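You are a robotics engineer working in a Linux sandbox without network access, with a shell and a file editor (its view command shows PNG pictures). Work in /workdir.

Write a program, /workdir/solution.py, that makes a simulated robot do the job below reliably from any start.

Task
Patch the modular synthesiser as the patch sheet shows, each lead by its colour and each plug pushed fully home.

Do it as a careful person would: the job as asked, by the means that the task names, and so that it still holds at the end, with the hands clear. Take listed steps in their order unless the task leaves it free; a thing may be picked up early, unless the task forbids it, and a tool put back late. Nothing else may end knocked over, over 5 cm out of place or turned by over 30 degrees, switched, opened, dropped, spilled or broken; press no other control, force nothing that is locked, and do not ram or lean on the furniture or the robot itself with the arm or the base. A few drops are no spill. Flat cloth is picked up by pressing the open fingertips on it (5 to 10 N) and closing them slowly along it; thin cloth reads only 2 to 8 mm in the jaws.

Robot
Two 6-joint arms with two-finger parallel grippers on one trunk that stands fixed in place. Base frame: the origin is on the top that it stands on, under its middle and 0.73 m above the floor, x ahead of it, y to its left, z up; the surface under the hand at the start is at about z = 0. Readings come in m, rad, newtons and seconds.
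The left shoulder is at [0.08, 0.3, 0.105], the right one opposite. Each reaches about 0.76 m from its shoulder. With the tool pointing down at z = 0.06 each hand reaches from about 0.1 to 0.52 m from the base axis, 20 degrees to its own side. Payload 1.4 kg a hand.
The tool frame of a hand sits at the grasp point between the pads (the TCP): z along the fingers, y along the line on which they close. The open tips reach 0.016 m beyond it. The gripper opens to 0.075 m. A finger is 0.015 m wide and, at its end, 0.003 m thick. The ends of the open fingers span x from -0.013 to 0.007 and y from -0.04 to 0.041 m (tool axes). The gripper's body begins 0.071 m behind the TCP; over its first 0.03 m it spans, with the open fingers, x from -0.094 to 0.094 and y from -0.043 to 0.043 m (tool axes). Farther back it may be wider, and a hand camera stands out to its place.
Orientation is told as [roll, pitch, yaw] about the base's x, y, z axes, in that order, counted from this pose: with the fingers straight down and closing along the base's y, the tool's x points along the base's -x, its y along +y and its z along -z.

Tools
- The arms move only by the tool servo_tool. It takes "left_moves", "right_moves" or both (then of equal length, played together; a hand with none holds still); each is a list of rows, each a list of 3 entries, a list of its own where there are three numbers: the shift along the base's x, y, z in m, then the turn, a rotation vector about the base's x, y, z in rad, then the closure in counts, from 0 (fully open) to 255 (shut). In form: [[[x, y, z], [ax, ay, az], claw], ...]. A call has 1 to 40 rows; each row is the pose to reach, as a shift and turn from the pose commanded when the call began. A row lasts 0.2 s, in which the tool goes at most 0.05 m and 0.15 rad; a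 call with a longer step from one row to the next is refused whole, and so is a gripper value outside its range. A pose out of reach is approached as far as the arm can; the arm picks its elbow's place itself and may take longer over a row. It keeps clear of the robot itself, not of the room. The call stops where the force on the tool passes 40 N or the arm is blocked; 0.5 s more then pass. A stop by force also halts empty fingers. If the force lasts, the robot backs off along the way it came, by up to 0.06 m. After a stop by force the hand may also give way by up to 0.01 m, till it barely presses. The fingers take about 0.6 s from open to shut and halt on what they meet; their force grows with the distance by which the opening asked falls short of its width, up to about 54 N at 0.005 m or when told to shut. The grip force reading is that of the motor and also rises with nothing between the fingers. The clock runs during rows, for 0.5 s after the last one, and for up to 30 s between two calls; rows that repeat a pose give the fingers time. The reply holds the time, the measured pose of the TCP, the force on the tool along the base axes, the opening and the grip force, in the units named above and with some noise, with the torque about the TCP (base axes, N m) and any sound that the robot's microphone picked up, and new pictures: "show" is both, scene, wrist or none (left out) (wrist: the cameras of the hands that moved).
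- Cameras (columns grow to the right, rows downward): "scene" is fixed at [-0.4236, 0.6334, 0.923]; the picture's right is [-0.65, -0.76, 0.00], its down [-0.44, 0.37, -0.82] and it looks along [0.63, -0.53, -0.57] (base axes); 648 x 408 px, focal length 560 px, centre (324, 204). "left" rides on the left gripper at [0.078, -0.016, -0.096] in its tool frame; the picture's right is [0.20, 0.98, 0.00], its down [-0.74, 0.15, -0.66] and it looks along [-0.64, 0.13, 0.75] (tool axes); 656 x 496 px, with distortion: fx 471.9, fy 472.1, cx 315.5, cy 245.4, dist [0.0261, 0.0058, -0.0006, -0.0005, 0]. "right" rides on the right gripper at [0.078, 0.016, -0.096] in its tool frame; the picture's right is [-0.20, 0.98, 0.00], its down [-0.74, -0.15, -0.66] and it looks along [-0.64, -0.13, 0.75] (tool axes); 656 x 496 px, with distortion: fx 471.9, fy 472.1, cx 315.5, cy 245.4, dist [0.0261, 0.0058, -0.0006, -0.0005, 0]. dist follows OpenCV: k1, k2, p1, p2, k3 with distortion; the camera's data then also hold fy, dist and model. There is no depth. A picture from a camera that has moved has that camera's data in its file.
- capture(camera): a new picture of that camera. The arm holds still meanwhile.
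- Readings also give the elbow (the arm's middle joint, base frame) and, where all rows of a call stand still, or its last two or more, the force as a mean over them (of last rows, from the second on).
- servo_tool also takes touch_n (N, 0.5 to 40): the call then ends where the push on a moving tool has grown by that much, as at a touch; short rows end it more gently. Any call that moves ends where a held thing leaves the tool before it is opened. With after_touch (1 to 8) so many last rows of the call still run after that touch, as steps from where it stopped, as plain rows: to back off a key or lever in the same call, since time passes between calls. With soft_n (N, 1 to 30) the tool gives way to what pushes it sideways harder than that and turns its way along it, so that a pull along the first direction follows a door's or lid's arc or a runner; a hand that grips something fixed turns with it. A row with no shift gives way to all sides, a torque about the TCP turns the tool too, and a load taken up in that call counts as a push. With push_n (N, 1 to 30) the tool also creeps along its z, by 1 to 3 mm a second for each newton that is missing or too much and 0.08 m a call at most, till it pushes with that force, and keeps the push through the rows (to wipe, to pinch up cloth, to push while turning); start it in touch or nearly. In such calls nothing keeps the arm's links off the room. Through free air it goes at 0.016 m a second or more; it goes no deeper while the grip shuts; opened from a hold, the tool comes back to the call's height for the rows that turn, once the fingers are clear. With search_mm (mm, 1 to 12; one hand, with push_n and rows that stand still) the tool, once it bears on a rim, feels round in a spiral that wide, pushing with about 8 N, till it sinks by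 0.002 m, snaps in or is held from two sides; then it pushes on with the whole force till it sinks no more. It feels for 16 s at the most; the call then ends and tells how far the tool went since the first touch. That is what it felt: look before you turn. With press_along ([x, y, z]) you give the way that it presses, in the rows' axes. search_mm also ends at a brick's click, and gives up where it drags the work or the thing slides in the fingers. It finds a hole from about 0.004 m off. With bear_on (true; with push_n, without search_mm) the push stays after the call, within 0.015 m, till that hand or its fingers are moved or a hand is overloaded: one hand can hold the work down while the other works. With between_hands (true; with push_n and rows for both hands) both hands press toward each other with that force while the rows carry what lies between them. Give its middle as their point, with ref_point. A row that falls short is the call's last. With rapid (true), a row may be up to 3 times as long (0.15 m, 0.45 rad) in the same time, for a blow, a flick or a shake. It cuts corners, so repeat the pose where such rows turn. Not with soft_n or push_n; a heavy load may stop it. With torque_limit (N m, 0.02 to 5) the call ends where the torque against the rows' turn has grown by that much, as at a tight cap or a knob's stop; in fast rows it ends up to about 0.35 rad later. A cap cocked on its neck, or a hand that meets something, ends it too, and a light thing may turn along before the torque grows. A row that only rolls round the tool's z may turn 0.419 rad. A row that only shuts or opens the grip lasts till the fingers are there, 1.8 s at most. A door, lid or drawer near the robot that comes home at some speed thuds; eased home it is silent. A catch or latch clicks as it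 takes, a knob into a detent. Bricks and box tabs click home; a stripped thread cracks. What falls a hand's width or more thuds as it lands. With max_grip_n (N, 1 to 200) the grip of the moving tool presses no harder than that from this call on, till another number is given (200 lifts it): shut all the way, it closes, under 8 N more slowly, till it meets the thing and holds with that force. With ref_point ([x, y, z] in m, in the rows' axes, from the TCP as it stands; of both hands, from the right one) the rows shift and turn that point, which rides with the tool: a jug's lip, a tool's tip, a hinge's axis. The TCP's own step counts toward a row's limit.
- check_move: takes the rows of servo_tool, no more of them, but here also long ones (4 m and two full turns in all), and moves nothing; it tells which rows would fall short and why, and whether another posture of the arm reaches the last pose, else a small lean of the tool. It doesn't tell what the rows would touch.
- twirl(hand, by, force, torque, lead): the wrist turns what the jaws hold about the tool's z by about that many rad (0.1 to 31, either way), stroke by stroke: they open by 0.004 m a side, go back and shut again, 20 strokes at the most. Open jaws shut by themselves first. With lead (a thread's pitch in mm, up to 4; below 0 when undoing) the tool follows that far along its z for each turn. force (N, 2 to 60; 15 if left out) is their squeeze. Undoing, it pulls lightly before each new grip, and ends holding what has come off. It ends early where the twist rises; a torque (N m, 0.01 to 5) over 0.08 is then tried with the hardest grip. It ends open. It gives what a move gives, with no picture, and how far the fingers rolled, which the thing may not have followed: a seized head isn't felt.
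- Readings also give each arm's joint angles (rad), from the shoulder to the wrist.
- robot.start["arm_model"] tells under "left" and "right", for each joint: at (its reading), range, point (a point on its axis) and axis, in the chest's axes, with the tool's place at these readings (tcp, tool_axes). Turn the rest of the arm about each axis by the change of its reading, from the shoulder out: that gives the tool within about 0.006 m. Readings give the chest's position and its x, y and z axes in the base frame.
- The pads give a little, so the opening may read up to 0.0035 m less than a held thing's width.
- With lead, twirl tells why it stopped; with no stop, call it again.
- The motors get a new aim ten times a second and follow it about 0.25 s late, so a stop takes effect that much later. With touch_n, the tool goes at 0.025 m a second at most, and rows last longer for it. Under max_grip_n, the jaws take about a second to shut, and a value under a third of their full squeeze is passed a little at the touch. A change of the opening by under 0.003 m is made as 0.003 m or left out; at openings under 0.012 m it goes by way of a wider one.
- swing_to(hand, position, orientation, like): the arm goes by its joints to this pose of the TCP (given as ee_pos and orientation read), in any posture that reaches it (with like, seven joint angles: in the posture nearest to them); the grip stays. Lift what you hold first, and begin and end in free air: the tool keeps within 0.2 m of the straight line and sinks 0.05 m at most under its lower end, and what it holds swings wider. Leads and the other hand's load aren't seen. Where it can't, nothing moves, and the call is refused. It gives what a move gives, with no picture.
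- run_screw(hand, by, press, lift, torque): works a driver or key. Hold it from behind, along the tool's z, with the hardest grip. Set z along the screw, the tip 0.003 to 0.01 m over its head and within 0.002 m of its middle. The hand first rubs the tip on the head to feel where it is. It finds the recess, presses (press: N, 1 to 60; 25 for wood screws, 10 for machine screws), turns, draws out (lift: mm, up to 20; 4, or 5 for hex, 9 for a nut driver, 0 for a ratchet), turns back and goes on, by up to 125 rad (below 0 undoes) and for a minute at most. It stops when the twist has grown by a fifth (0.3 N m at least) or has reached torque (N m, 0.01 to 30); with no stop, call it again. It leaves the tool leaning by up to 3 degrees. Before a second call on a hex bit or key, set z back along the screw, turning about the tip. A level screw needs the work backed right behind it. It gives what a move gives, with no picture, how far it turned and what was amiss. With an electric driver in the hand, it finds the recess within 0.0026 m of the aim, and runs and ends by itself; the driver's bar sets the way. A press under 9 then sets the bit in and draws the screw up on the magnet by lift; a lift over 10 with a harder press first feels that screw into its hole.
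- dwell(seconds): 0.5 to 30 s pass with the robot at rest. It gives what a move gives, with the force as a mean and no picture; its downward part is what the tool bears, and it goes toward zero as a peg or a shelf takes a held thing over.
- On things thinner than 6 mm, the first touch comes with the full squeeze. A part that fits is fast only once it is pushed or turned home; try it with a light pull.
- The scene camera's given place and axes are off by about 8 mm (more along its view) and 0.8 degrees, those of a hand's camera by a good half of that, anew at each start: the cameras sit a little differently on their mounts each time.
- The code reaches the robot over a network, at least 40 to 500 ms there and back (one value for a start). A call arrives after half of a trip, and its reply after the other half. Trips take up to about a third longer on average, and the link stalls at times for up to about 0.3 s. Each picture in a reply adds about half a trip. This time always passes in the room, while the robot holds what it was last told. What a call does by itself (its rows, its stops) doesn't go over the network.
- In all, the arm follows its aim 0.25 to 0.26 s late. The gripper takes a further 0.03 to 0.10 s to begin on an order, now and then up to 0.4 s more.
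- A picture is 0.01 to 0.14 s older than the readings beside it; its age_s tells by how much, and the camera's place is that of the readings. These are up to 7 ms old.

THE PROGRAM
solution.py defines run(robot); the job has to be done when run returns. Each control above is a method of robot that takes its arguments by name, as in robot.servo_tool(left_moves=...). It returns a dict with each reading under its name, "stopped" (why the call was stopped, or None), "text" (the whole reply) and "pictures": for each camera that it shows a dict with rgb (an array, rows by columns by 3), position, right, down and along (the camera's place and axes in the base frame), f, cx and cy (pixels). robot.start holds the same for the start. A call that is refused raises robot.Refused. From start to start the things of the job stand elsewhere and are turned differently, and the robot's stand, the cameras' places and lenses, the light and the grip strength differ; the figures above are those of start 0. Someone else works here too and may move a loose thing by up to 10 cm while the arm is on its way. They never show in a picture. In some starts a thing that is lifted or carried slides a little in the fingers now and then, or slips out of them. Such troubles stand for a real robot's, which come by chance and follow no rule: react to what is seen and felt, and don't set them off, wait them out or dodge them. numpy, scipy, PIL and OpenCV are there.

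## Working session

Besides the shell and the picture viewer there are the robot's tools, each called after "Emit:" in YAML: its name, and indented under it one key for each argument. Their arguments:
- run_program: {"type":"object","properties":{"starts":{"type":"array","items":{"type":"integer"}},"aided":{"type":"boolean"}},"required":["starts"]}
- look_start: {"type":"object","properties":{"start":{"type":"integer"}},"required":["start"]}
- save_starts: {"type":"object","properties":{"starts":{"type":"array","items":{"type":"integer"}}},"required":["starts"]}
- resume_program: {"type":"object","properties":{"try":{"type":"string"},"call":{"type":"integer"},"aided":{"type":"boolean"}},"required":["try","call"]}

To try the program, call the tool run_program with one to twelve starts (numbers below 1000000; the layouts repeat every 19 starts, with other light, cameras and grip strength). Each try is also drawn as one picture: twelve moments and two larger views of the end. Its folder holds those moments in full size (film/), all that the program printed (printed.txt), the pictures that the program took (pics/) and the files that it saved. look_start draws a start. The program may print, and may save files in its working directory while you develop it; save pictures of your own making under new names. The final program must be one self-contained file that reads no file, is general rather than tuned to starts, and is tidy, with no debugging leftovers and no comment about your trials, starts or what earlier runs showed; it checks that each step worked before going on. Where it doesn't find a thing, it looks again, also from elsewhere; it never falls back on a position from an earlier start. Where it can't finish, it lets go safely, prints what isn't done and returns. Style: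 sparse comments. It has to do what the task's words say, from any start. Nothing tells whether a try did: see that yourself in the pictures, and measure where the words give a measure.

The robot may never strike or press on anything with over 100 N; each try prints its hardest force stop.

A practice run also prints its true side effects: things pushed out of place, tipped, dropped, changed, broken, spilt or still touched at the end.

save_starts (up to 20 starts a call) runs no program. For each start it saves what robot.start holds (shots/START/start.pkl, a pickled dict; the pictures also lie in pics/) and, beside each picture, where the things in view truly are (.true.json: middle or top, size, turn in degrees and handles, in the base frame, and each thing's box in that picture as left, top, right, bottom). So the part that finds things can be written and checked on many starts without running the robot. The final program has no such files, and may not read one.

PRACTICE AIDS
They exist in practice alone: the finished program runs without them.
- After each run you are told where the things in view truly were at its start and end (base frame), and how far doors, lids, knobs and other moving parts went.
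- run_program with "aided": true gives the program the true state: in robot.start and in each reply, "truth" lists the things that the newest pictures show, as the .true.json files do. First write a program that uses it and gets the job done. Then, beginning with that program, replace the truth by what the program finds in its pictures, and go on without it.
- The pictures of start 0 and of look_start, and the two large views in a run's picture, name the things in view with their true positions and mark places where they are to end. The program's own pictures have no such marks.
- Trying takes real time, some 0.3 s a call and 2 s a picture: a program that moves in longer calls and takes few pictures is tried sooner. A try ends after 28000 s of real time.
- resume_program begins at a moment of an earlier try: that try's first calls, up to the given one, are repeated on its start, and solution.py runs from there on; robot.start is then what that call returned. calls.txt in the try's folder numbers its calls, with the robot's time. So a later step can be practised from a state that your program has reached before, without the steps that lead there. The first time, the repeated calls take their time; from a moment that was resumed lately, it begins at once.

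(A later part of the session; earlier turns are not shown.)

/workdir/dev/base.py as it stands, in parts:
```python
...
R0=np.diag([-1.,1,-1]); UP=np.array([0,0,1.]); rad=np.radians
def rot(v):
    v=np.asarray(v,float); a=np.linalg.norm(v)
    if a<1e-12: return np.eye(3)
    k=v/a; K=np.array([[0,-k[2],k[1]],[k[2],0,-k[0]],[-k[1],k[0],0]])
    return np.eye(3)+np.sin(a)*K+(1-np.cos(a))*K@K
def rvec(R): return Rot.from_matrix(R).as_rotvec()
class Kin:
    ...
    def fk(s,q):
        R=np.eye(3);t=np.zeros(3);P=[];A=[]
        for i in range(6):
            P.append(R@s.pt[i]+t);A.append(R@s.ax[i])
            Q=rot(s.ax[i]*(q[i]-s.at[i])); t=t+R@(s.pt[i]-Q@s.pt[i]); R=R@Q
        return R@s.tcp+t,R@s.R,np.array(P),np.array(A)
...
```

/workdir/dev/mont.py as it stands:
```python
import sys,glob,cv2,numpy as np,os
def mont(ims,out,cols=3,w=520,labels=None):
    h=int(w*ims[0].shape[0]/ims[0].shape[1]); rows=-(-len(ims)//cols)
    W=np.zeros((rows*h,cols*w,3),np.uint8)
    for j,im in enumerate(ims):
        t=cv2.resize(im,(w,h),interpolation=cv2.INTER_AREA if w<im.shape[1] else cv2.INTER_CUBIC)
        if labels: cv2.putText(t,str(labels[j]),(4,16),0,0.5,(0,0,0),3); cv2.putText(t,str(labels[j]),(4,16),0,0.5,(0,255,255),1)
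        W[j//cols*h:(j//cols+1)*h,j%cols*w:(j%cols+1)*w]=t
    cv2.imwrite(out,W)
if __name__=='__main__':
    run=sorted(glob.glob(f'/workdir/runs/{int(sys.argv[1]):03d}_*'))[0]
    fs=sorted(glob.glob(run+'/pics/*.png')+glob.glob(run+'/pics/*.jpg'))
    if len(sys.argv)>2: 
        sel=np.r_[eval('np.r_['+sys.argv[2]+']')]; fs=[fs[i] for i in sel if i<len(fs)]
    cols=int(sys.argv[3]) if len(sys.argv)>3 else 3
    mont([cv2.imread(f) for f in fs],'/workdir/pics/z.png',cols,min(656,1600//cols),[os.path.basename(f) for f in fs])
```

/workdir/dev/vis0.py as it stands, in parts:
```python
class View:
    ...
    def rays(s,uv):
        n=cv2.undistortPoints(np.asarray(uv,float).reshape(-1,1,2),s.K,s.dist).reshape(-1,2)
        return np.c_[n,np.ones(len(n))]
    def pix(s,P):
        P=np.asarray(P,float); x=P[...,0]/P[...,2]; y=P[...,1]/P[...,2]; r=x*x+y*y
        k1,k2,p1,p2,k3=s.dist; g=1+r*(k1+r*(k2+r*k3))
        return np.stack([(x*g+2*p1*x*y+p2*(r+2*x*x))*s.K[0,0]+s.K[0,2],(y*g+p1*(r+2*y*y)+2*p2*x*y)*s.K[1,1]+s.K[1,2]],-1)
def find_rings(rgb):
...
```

```bash
cd /workdir; python3 dev/mont.py 4 2>/dev/null; cat > dev/lm.py <<'EOF'
import sys,glob,pickle,numpy as np
sys.path.insert(0,'/workdir/dev');from mont import mont
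L=pickle.load(open(glob.glob(f'/workdir/runs/{sys.argv[1]}*/log.pkl')[0],'rb'))
sel=sys.argv[2]
idx=[i for i,l in enumerate(L) if l.get('cam') and l['tag'].split(' ')[0] in sel.split(',')] if sel[0].isalpha() else [i for i in eval('np.r_['+sel+']') if i<len(L) and L[i].get('cam')]
cols=int(sys.argv[3]) if len(sys.argv)>3 else 4
mont([np.ascontiguousarray(L[i]['pictures'][L[i]['cam']]['rgb'][...,::-1] if L[i]['cam']=='scene' else L[i]['pictures'][L[i]['cam']]['rgb'][::-1,::-1,::-1]) for i in idx],'/workdir/pics/z.png',cols,min(656,1600//cols),[f"{i} {L[i]['cam']} {L[i]['tag']}" for i in idx])
EOF
python3 dev/lm.py 004_start9 side,sheet,leads,plug
```

```text
(no output)
```

View /workdir/pics/z.png

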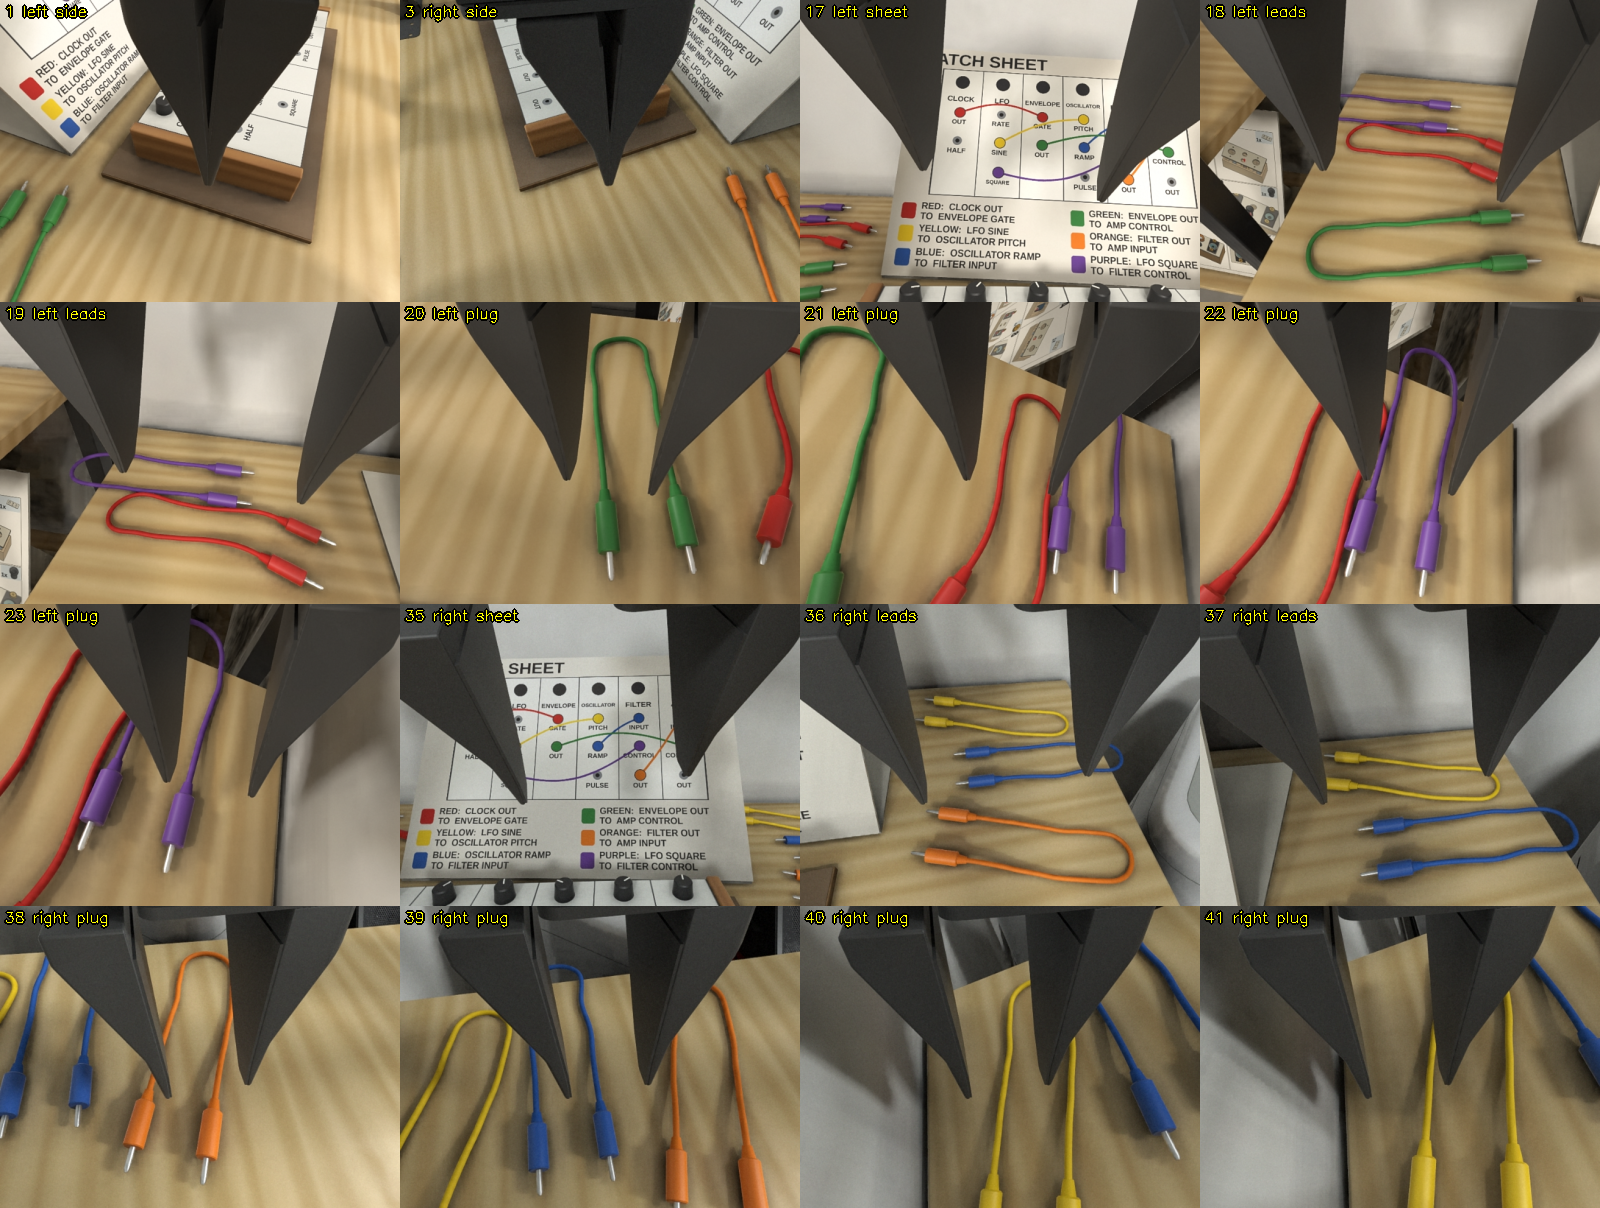

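```bash
cd /workdir; cat >> dev/vis0.py <<'EOF'
COL,ROW,PANEL_Z=0.053,0.0377,0.05
JK=[(c,r) for c in range(6) for r in range(3) if (c,r) not in((0,2),(2,2))]
JACKS=np.array([[0.020-r*ROW,(2.5-c)*COL,0] for c,r in JK])
def pnp(v,X,uv,R,t):
    rv,tv=cv2.solvePnPRefineLM(np.ascontiguousarray(X),np.ascontiguousarray(uv),v.K,v.dist,rvec(R).reshape(3,1).copy(),t.reshape(3,1).copy())
    return rot(rv.ravel()),tv.ravel()
def panel_fits(v,rings):
    d=v.rays(rings[:,:2])@v.R.T; k=(PANEL_Z-v.p[2])/np.minimum(d[:,2],-1e-3)
    ok=abs(rings[:,2]*k/v.K[0,0]/0.013-1)<0.4
    rings=rings[ok]; P=(v.p+d*k[:,None])[ok]; Z=P[:,0]+1j*P[:,1]; J=JACKS[:,0]+1j*JACKS[:,1]
    seen=set();fits=[]
    for a in range(len(Z)):
        for b in range(len(Z)):
            for step in(1j*COL,ROW):
                w=(Z[b]-Z[a])/step
                if not(0.75<abs(w)<1.3 and abs(np.angle(w))<0.7): continue
                for j in range(16):
                    D=abs((Z[a]+(J-J[j])*w)[:,None]-Z); m=D.argmin(1); i=np.where(D.min(1)<0.011)[0]
                    key=(tuple(i),tuple(m[i]))
                    if len(i)<4 or key in seen: continue
                    seen.add(key); c=Z[a]-J[j]*w/abs(w)
                    R=v.R.T@rot([0,0,np.angle(w)]); t=v.R.T@(np.array([c.real,c.imag,PANEL_Z])-v.p)
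                    for tol in(6,2,1.2):
                        R,t=pnp(v,JACKS[i],rings[m[i],:2],R,t)
                        D=np.linalg.norm(v.pix(JACKS@R.T+t)[:,None]-rings[:,:2],axis=2); m=D.argmin(1); i=np.where(D.min(1)<tol)[0]
                        if len(i)<4: break
                    else:
                        if (v.R@R)[2,2]>0.97: fits.append((len(i),tuple(i),tuple(m[i]),R,t,rings[m[i],:2]))
    return sorted({f[1:3]:f for f in fits}.values(),key=lambda f:-f[0])
EOF
cat > dev/t3.py <<'EOF'
exec(open('dev/base.py').read());exec(open('dev/vis0.py').read())
from scipy.optimize import least_squares
L=pickle.load(open('runs/004_start9/log.pkl','rb'));M=L[-1]
kin={h:Kin(M['model'][h],np.array([0,0,0.105])) for h in('left','right')}
c=np.array([0.312,0.029,0.05]);O=[]
for l in L:
    if l['tag']!='p':continue
    h=l['cam'];v=View(l['pictures'][h]);F=panel_fits(v,find_rings(v.rgb))
    if not F: print('none');continue
    F=[f for f in F if f[0]==F[0][0]];f=min(F,key=lambda f:np.linalg.norm(v.p+v.R@f[4]-c))
    q=np.array(l[h+'_joint angles'])[Kin.J];p=np.array(l[h+'_ee_pos']);R=Rot.from_euler('xyz',l[h+'_orientation']).as_matrix()@R0
    pk,Rk=kin[h].fk(q)[:2]
    print(h,f[0],len(F),((v.p+v.R@f[4]-c)*1000).round(),q.round(2),((pk-p)*1000).round(1),np.degrees(rvec(Rk@R.T)).round(2),(R.T@(v.p-p)*1000).round(1),np.degrees(rvec(R.T@v.R)).round(1))
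    O.append((h,q,p,R,v,JACKS[list(f[1])],f[5]))
def mount(h):
    sg=1 if h=='left' else -1
    return np.array([0.078,-0.016*sg,-0.096]),Rot.from_matrix(np.array([[0.2*sg,.98,0],[-.74,.15*sg,-.66],[-.64,.13*sg,.75]]).T).as_matrix()
def res(x,grav):
    out=[]
    for h,q,p,R,v,X,uv in O:
        y=x[:18] if h=='left' else x[18:36]
        pk,Rk,P,A=kin[h].fk(q)
        ms=[(1.3,(P[1]+P[2])/2,1),(0.9,(P[2]+P[3])/2,2),(0.4,P[4],3),(0.9,P[5]+Rk[:,2]*0.02,5)]
        tau=np.array([sum(m*A[i]@np.cross(cm-P[i],[0,0,-9.81]) for m,cm,j in ms if j>=i) for i in range(6)])
        p2,R2=kin[h].fk(q+y[:6]+grav*y[12:18]*tau)[:2]
        mp,mR=mount(h);pc=p2+R2@(mp+y[6:9]);Rc=R2@rot(y[9:12])@mR
        W=(X*(1+x[40]))@rot([0,0,rad(2)+x[39]]).T+c+x[36:39]
        out.append((v.pix((W-pc)@Rc)-uv).ravel())
    sd=np.r_[[0.03]*6,[0.004]*3,[0.02]*3,[0.02]*6]
    return np.r_[np.concatenate(out),x/np.r_[sd,sd,0.002,0.0005,0.005,0.005,0.02]]
for grav in(0,1):
    s=least_squares(res,np.zeros(41),args=(grav,),loss='soft_l1');x=s.x
    print('rms',s.fun[:-41].std(),np.median(abs(s.fun[:-41])))
    for y in(x[:18],x[18:36]):print(np.degrees(y[:6]).round(1),(y[6:9]*1000).round(1),np.degrees(y[9:12]).round(1),np.degrees(y[12:]).round(2))
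    print(x[36:])
EOF
python3 dev/t3.py
```

```text
left 15 1 [ -4. -20.  14.] [ 0.92 -0.02  1.66  1.43  1.6   0.38] [ 0.1 -0.1  0. ] [-0.07  0.04  0.05] [ 78.8 -17.5 -97.8] [-34.3 -28.   74.6]
left 9 1 [-13. -17.   3.] [1.19 0.52 1.05 1.47 1.83 0.29] [0.4 0.2 0.1] [0.08 0.01 0.07] [ 78.2 -17.9 -97.9] [-34.3 -27.9  74.6]
left 9 1 [ -4. -13.  12.] [0.8  0.38 1.43 1.18 1.33 0.02] [ 0.1 -0.1  0.3] [-0.07 -0.05 -0.14] [ 78.4 -17.5 -96.9] [-34.4 -27.9  74.6]
left 12 1 [ -1. -22.  19.] [ 0.78 -0.31  1.78  1.4   1.58  0.7 ] [ 0.3 -0.   0. ] [0.05 0.   0.06] [ 78.9 -17.2 -97.3] [-34.4 -27.9  74.7]
left 7 3 [ -0. -16.  15.] [0.66 0.1  1.76 1.22 1.64 0.52] [ 0.  -0.3  0.4] [-0.15 -0.08 -0.03] [ 79.4 -17.  -97.1] [-34.3 -27.9  74.6]
left 15 1 [  1. -16.  20.] [ 0.6  -0.23  1.84  1.25  1.31  0.02] [0.1 0.  0. ] [-0.07 -0.03 -0.01] [ 79.1 -17.7 -97.4] [-34.4 -27.9  74.6]
left 15 1 [ -9. -19.  10.] [1.1  0.13 1.65 1.01 1.75 1.43] [-0.   0.3 -0.4] [0.09 0.03 0.04] [ 79.7 -16.9 -97.6] [-34.4 -27.9  74.7]
left 10 1 [ -7. -19.  12.] [1.   0.08 1.75 1.23 1.92 0.6 ] [-0.2 -0.2  0.4] [-0.06 -0.05  0.05] [ 78.6 -17.2 -97.7] [-34.4 -27.8  74.6]
left 12 1 [ -4. -15.  19.] [ 0.76 -0.2   2.06  0.91  1.62  0.08] [ 0.2 -0.2 -0.1] [-0.09 -0.01  0.  ] [ 78.5 -17.2 -97.4] [-34.3 -28.   74.8]
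left 10 1 [  6. -11.  22.] [ 0.32 -0.4   1.92  1.31  1.18 -1.4 ] [-0.2 -0.  -0.3] [ 0.06 -0.03 -0.01] [ 77.  -17.3 -96.8] [-34.3 -27.9  74.6]
left 10 1 [  2. -12.  18.] [ 0.48 -0.15  1.89  1.17  1.17 -1.02] [ 0.1 -0.2 -0.1] [-0.04  0.02 -0.1 ] [ 77.1 -17.  -96.7] [-34.3 -28.   74.7]
left 10 1 [ -5. -16.  20.] [ 0.71 -0.27  2.11  0.89  1.57  0.44] [0.1 0.1 0.3] [-0.03 -0.09  0.02] [ 79.1 -17.4 -97.7] [-34.4 -28.   74.7]
right 11 1 [ 1. 13.  6.] [0.97 0.5  1.3  1.38 1.83 0.72] [0.4 0.2 0.1] [-0.03 -0.09  0.01] [ 77.7  15.1 -95.3] [-29.6 -36.3  96.8]
right 11 1 [-6. 18.  3.] [1.23 0.4  1.32 1.22 1.92 0.27] [ 0.2 -0.2  0. ] [-0.04  0.03 -0.04] [ 79.   15.6 -95.8] [-29.5 -36.2  96.8]
right 8 1 [ 0. 20. 10.] [ 0.92  0.18  1.45  1.31  1.53 -0.69] [0.4 0.1 0.2] [ 0.03 -0.06 -0.06] [ 80.   16.3 -95.7] [-29.4 -36.1  96.8]
right 14 1 [ 3. 16. 15.] [ 0.91 -0.04  1.86  0.91  1.51  0.46] [-0.3  0.3 -0.2] [0.02 0.02 0.05] [ 78.9  14.9 -96.3] [-29.5 -36.2  96.8]
right 11 1 [-2. 17.  5.] [1.07 0.4  1.34 1.36 1.83 0.06] [-0.1 -0.1 -0.5] [-0.04  0.12  0.01] [ 79.2  15.3 -95.6] [-29.6 -36.2  96.8]
right 14 1 [ 1. 21. 17.] [ 0.94 -0.22  1.84  1.04  1.43 -0.18] [ 0.4 -0.2  0.1] [ 0.01 -0.06 -0.13] [ 79.9  15.2 -96. ] [-29.6 -36.1  96.8]
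right 5 2 [-6. 16.  4.] [ 0.98  0.56  1.16  1.37  1.52 -0.74] [-0.1 -0.5 -0.5] [-0.07  0.13 -0.04] [ 79.6  16.1 -95.7] [-29.6 -36.3  96.8]
right 14 1 [ 6. 17. 13.] [ 0.7   0.13  1.54  1.28  1.2  -0.2 ] [-0.1  0.  -0.2] [ 0.07 -0.02  0.  ] [ 79.6  15.3 -96.3] [-29.5 -36.2  96.8]
right 7 2 [-7. 17.  8.] [ 1.1   0.23  1.62  0.78  1.59 -0.09] [-0.3  0.6  0.1] [0.04 0.01 0.11] [ 79.9  15.5 -96. ] [-29.5 -36.1  96.8]
right 13 1 [-1. 15.  6.] [1.11 0.36 1.36 1.36 1.87 1.02] [-0.2 -0.1 -0.5] [-0.02 -0.    0.03] [ 78.6  15.2 -95.7] [-29.5 -36.2  96.9]
right 10 1 [ 8. 16. 13.] [0.89 0.04 1.58 1.37 1.64 0.96] [ 0.1 -0.3  0.2] [-0.01 -0.02 -0.04] [ 77.9  14.6 -95.7] [-29.4 -36.2  96.9]
rms 1.4273356598532523 0.873223616633382
[ 1.3 -0.   0.5  2.5  1.7 -0.5] [-1.8  2.2  5.8] [ 0.2 -0.3 -0.1] [-0.  0.  0. -0.  0. -0.]
[ 0.4  0.5  0.1  3.7  1.6 -1.7] [ 2.5 -1.8 -3. ] [-0.4  0.  -0.2] [ 0. -0.  0.  0. -0. -0.]
[-0.0127 -0.0045  0.005  -0.0043 -0.012 ]
rms 1.2581041057817168 0.8368600426655064
[ 0.3 -0.   0.9  2.4  1.9 -0.6] [-2.   2.4  3.1] [ 0.2 -0.1 -0. ] [ 0.    0.03 -0.13  0.18 -1.38  0.  ]
[ 0.3  1.9 -5.5  5.1  1.8 -2.5] [ 2.6 -2.3  1.4] [-0.4  0.1 -0.2] [ 0.   -0.01  0.49  0.93 -0.07  0.  ]
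[-0.0072 -0.0001  0.0078  0.0092 -0.0121]
```

```bash
cd /workdir; sed -i 's/COL,ROW,PANEL_Z=0.053,0.0377,0.05/COL,ROW,PANEL_Z=0.052,0.037,0.05/' dev/vis0.py; cat > dev/t4.py <<'EOF'
import cv2,numpy as np,sys
sys.path.insert(0,'dev');from mont import mont
ims=[]
for side in('left','right'):
  for wb in(0,1):
    H=np.zeros((600,800,3));N=np.zeros((600,800))
    for i in range(19):
        im=cv2.GaussianBlur(cv2.imread(f'shots/{i}/pics/000_{side}.png').astype(np.float32),(0,0),0.8)
        f=np.r_[im[400:480,20:100].reshape(-1,3),im[400:460,450:540].reshape(-1,3)] if side=='left' else np.r_[im[400:480,100:190].reshape(-1,3),im[380:460,560:640].reshape(-1,3)]
        f=f.mean(0)
        if wb: print(side[0],i,f.round(0),end=' ')
        a=im/(f/f.mean()) if wb else im
        flat=np.abs(cv2.Laplacian(a,-1)).sum(2)+np.abs(cv2.Sobel(a,-1,1,0)).sum(2)/8+np.abs(cv2.Sobel(a,-1,0,1)).sum(2)/8<22
        hsv=cv2.cvtColor((a/255).astype(np.float32),cv2.COLOR_BGR2HSV);m=flat&(hsv[...,2]>0.2)
        u=(((hsv[...,0]+30)%360)*2.2).astype(int)[m];v=(599-hsv[...,1]*599).astype(int)[m]
        np.add.at(N,(v,u),1);np.add.at(H,(v,u),im[m])
    o=(H/np.maximum(N,1)[...,None]*np.clip(np.log1p(N)/2.5,0,1.3)[...,None]).clip(0,255).astype(np.uint8)
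    for h in range(0,330,30): cv2.putText(o,str(h),(int((h+30)*2.2),12),0,0.4,(255,255,255));o[::4,int((h+30)*2.2)]=120
    for s in range(1,10): o[int(599-s*59.9),::4]=120
    ims.append(o)
mont(ims,'pics/z.png',2,800)
EOF
python3 dev/t4.py
```

```text
l 0 [45. 49. 50.] l 1 [37. 39. 39.] l 2 [40. 44. 48.] l 3 [41. 45. 48.] l 4 [38. 41. 42.] l 5 [31. 34. 34.] l 6 [39. 42. 44.] l 7 [27. 31. 35.] l 8 [31. 37. 44.] l 9 [42. 48. 51.] l 10 [32. 36. 38.] l 11 [30. 32. 31.] l 12 [39. 43. 47.] l 13 [30. 34. 38.] l 14 [44. 45. 44.] l 15 [45. 47. 48.] l 16 [40. 43. 45.] l 17 [32. 34. 35.] l 18 [27. 31. 36.] r 0 [46. 49. 50.] r 1 [42. 42. 42.] r 2 [51. 54. 55.] r 3 [45. 48. 51.] r 4 [53. 53. 52.] r 5 [45. 47. 46.] r 6 [45. 48. 50.] r 7 [50. 52. 52.] r 8 [43. 46. 49.] r 9 [47. 49. 50.] r 10 [44. 45. 45.] r 11 [46. 49. 51.] r 12 [33. 35. 35.] r 13 [41. 43. 45.] r 14 [45. 46. 44.] r 15 [46. 47. 47.] r 16 [51. 56. 60.] r 17 [37. 39. 41.] r 18 [36. 39. 43.] 
```

View /workdir/pics/z.png

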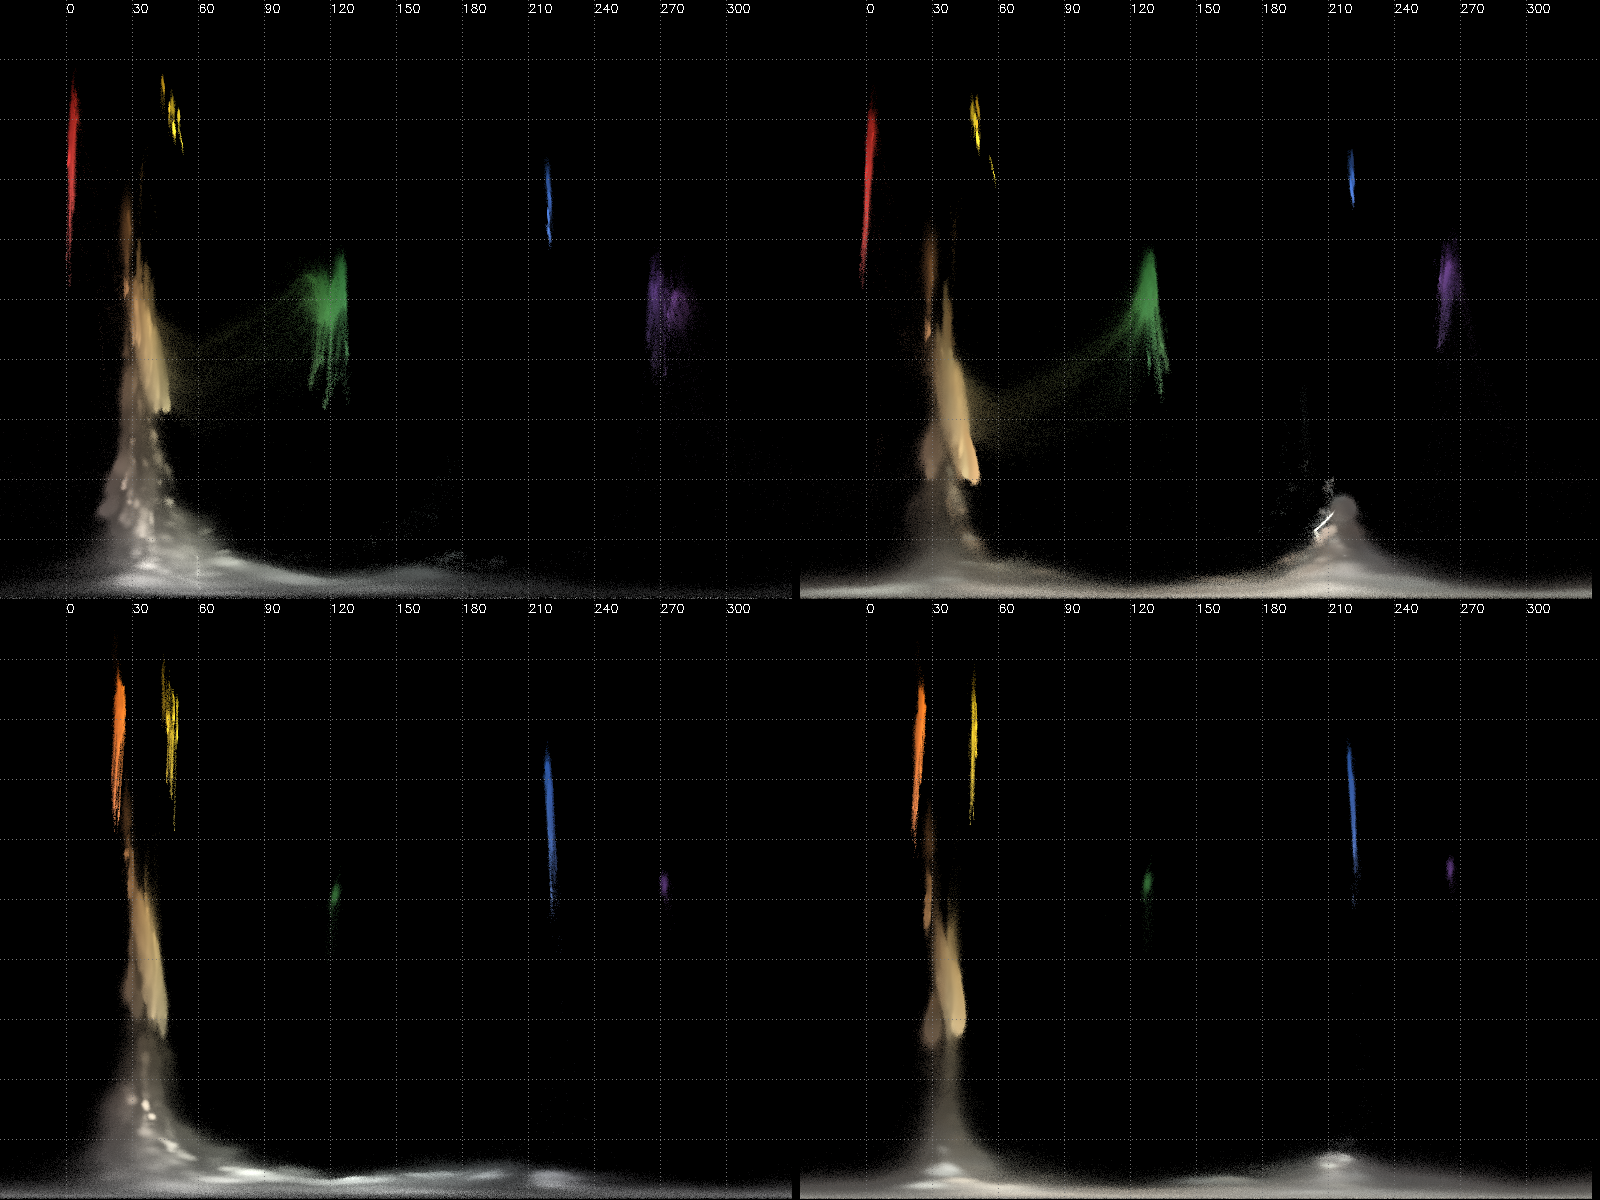

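```bash
cd /workdir; cat > dev/t5.py <<'EOF'
exec(open('dev/base.py').read());exec(open('dev/vis0.py').read())
import sys;sys.path.insert(0,'dev');from mont import mont
ims=[]
for i in(6,9,17):
  d=pickle.load(open(f'shots/{i}/start.pkl','rb'))
  for h,sg in(('left',1),('right',-1)):
    v=View(d['pictures'][h]);p=np.array(d[h+'_ee_pos']);R=Rot.from_euler('xyz',d[h+'_orientation']).as_matrix()@R0
    print(i,h,(R.T@(v.p-p)*1000).round(1),np.degrees(rvec(R.T@v.R)).round(1))
    for s in(-1,1):
        u=v.pix((p+R@np.array([0.003,s*0.039,0.016])-v.p)@v.R).astype(int)
        ims.append(v.rgb[u[1]-35:u[1]+45,u[0]-40:u[0]+40,::-1].copy())
mont(ims,'pics/z.png',4,320)
EOF
python3 dev/t5.py
```

```text
6 left [ 78.6 -17.5 -97.1] [-34.4 -28.   74.7]
6 right [ 77.3  15.8 -96. ] [-29.6 -36.3  96.8]
9 left [ 79.3 -17.2 -96.9] [-34.4 -27.9  74.8]
9 right [ 77.7  14.9 -95.8] [-29.5 -36.1  96.8]
17 left [ 76.7 -16.6 -97.2] [-34.5 -28.   74.7]
17 right [ 77.6  17.5 -95.8] [-29.6 -36.3  96.8]
```

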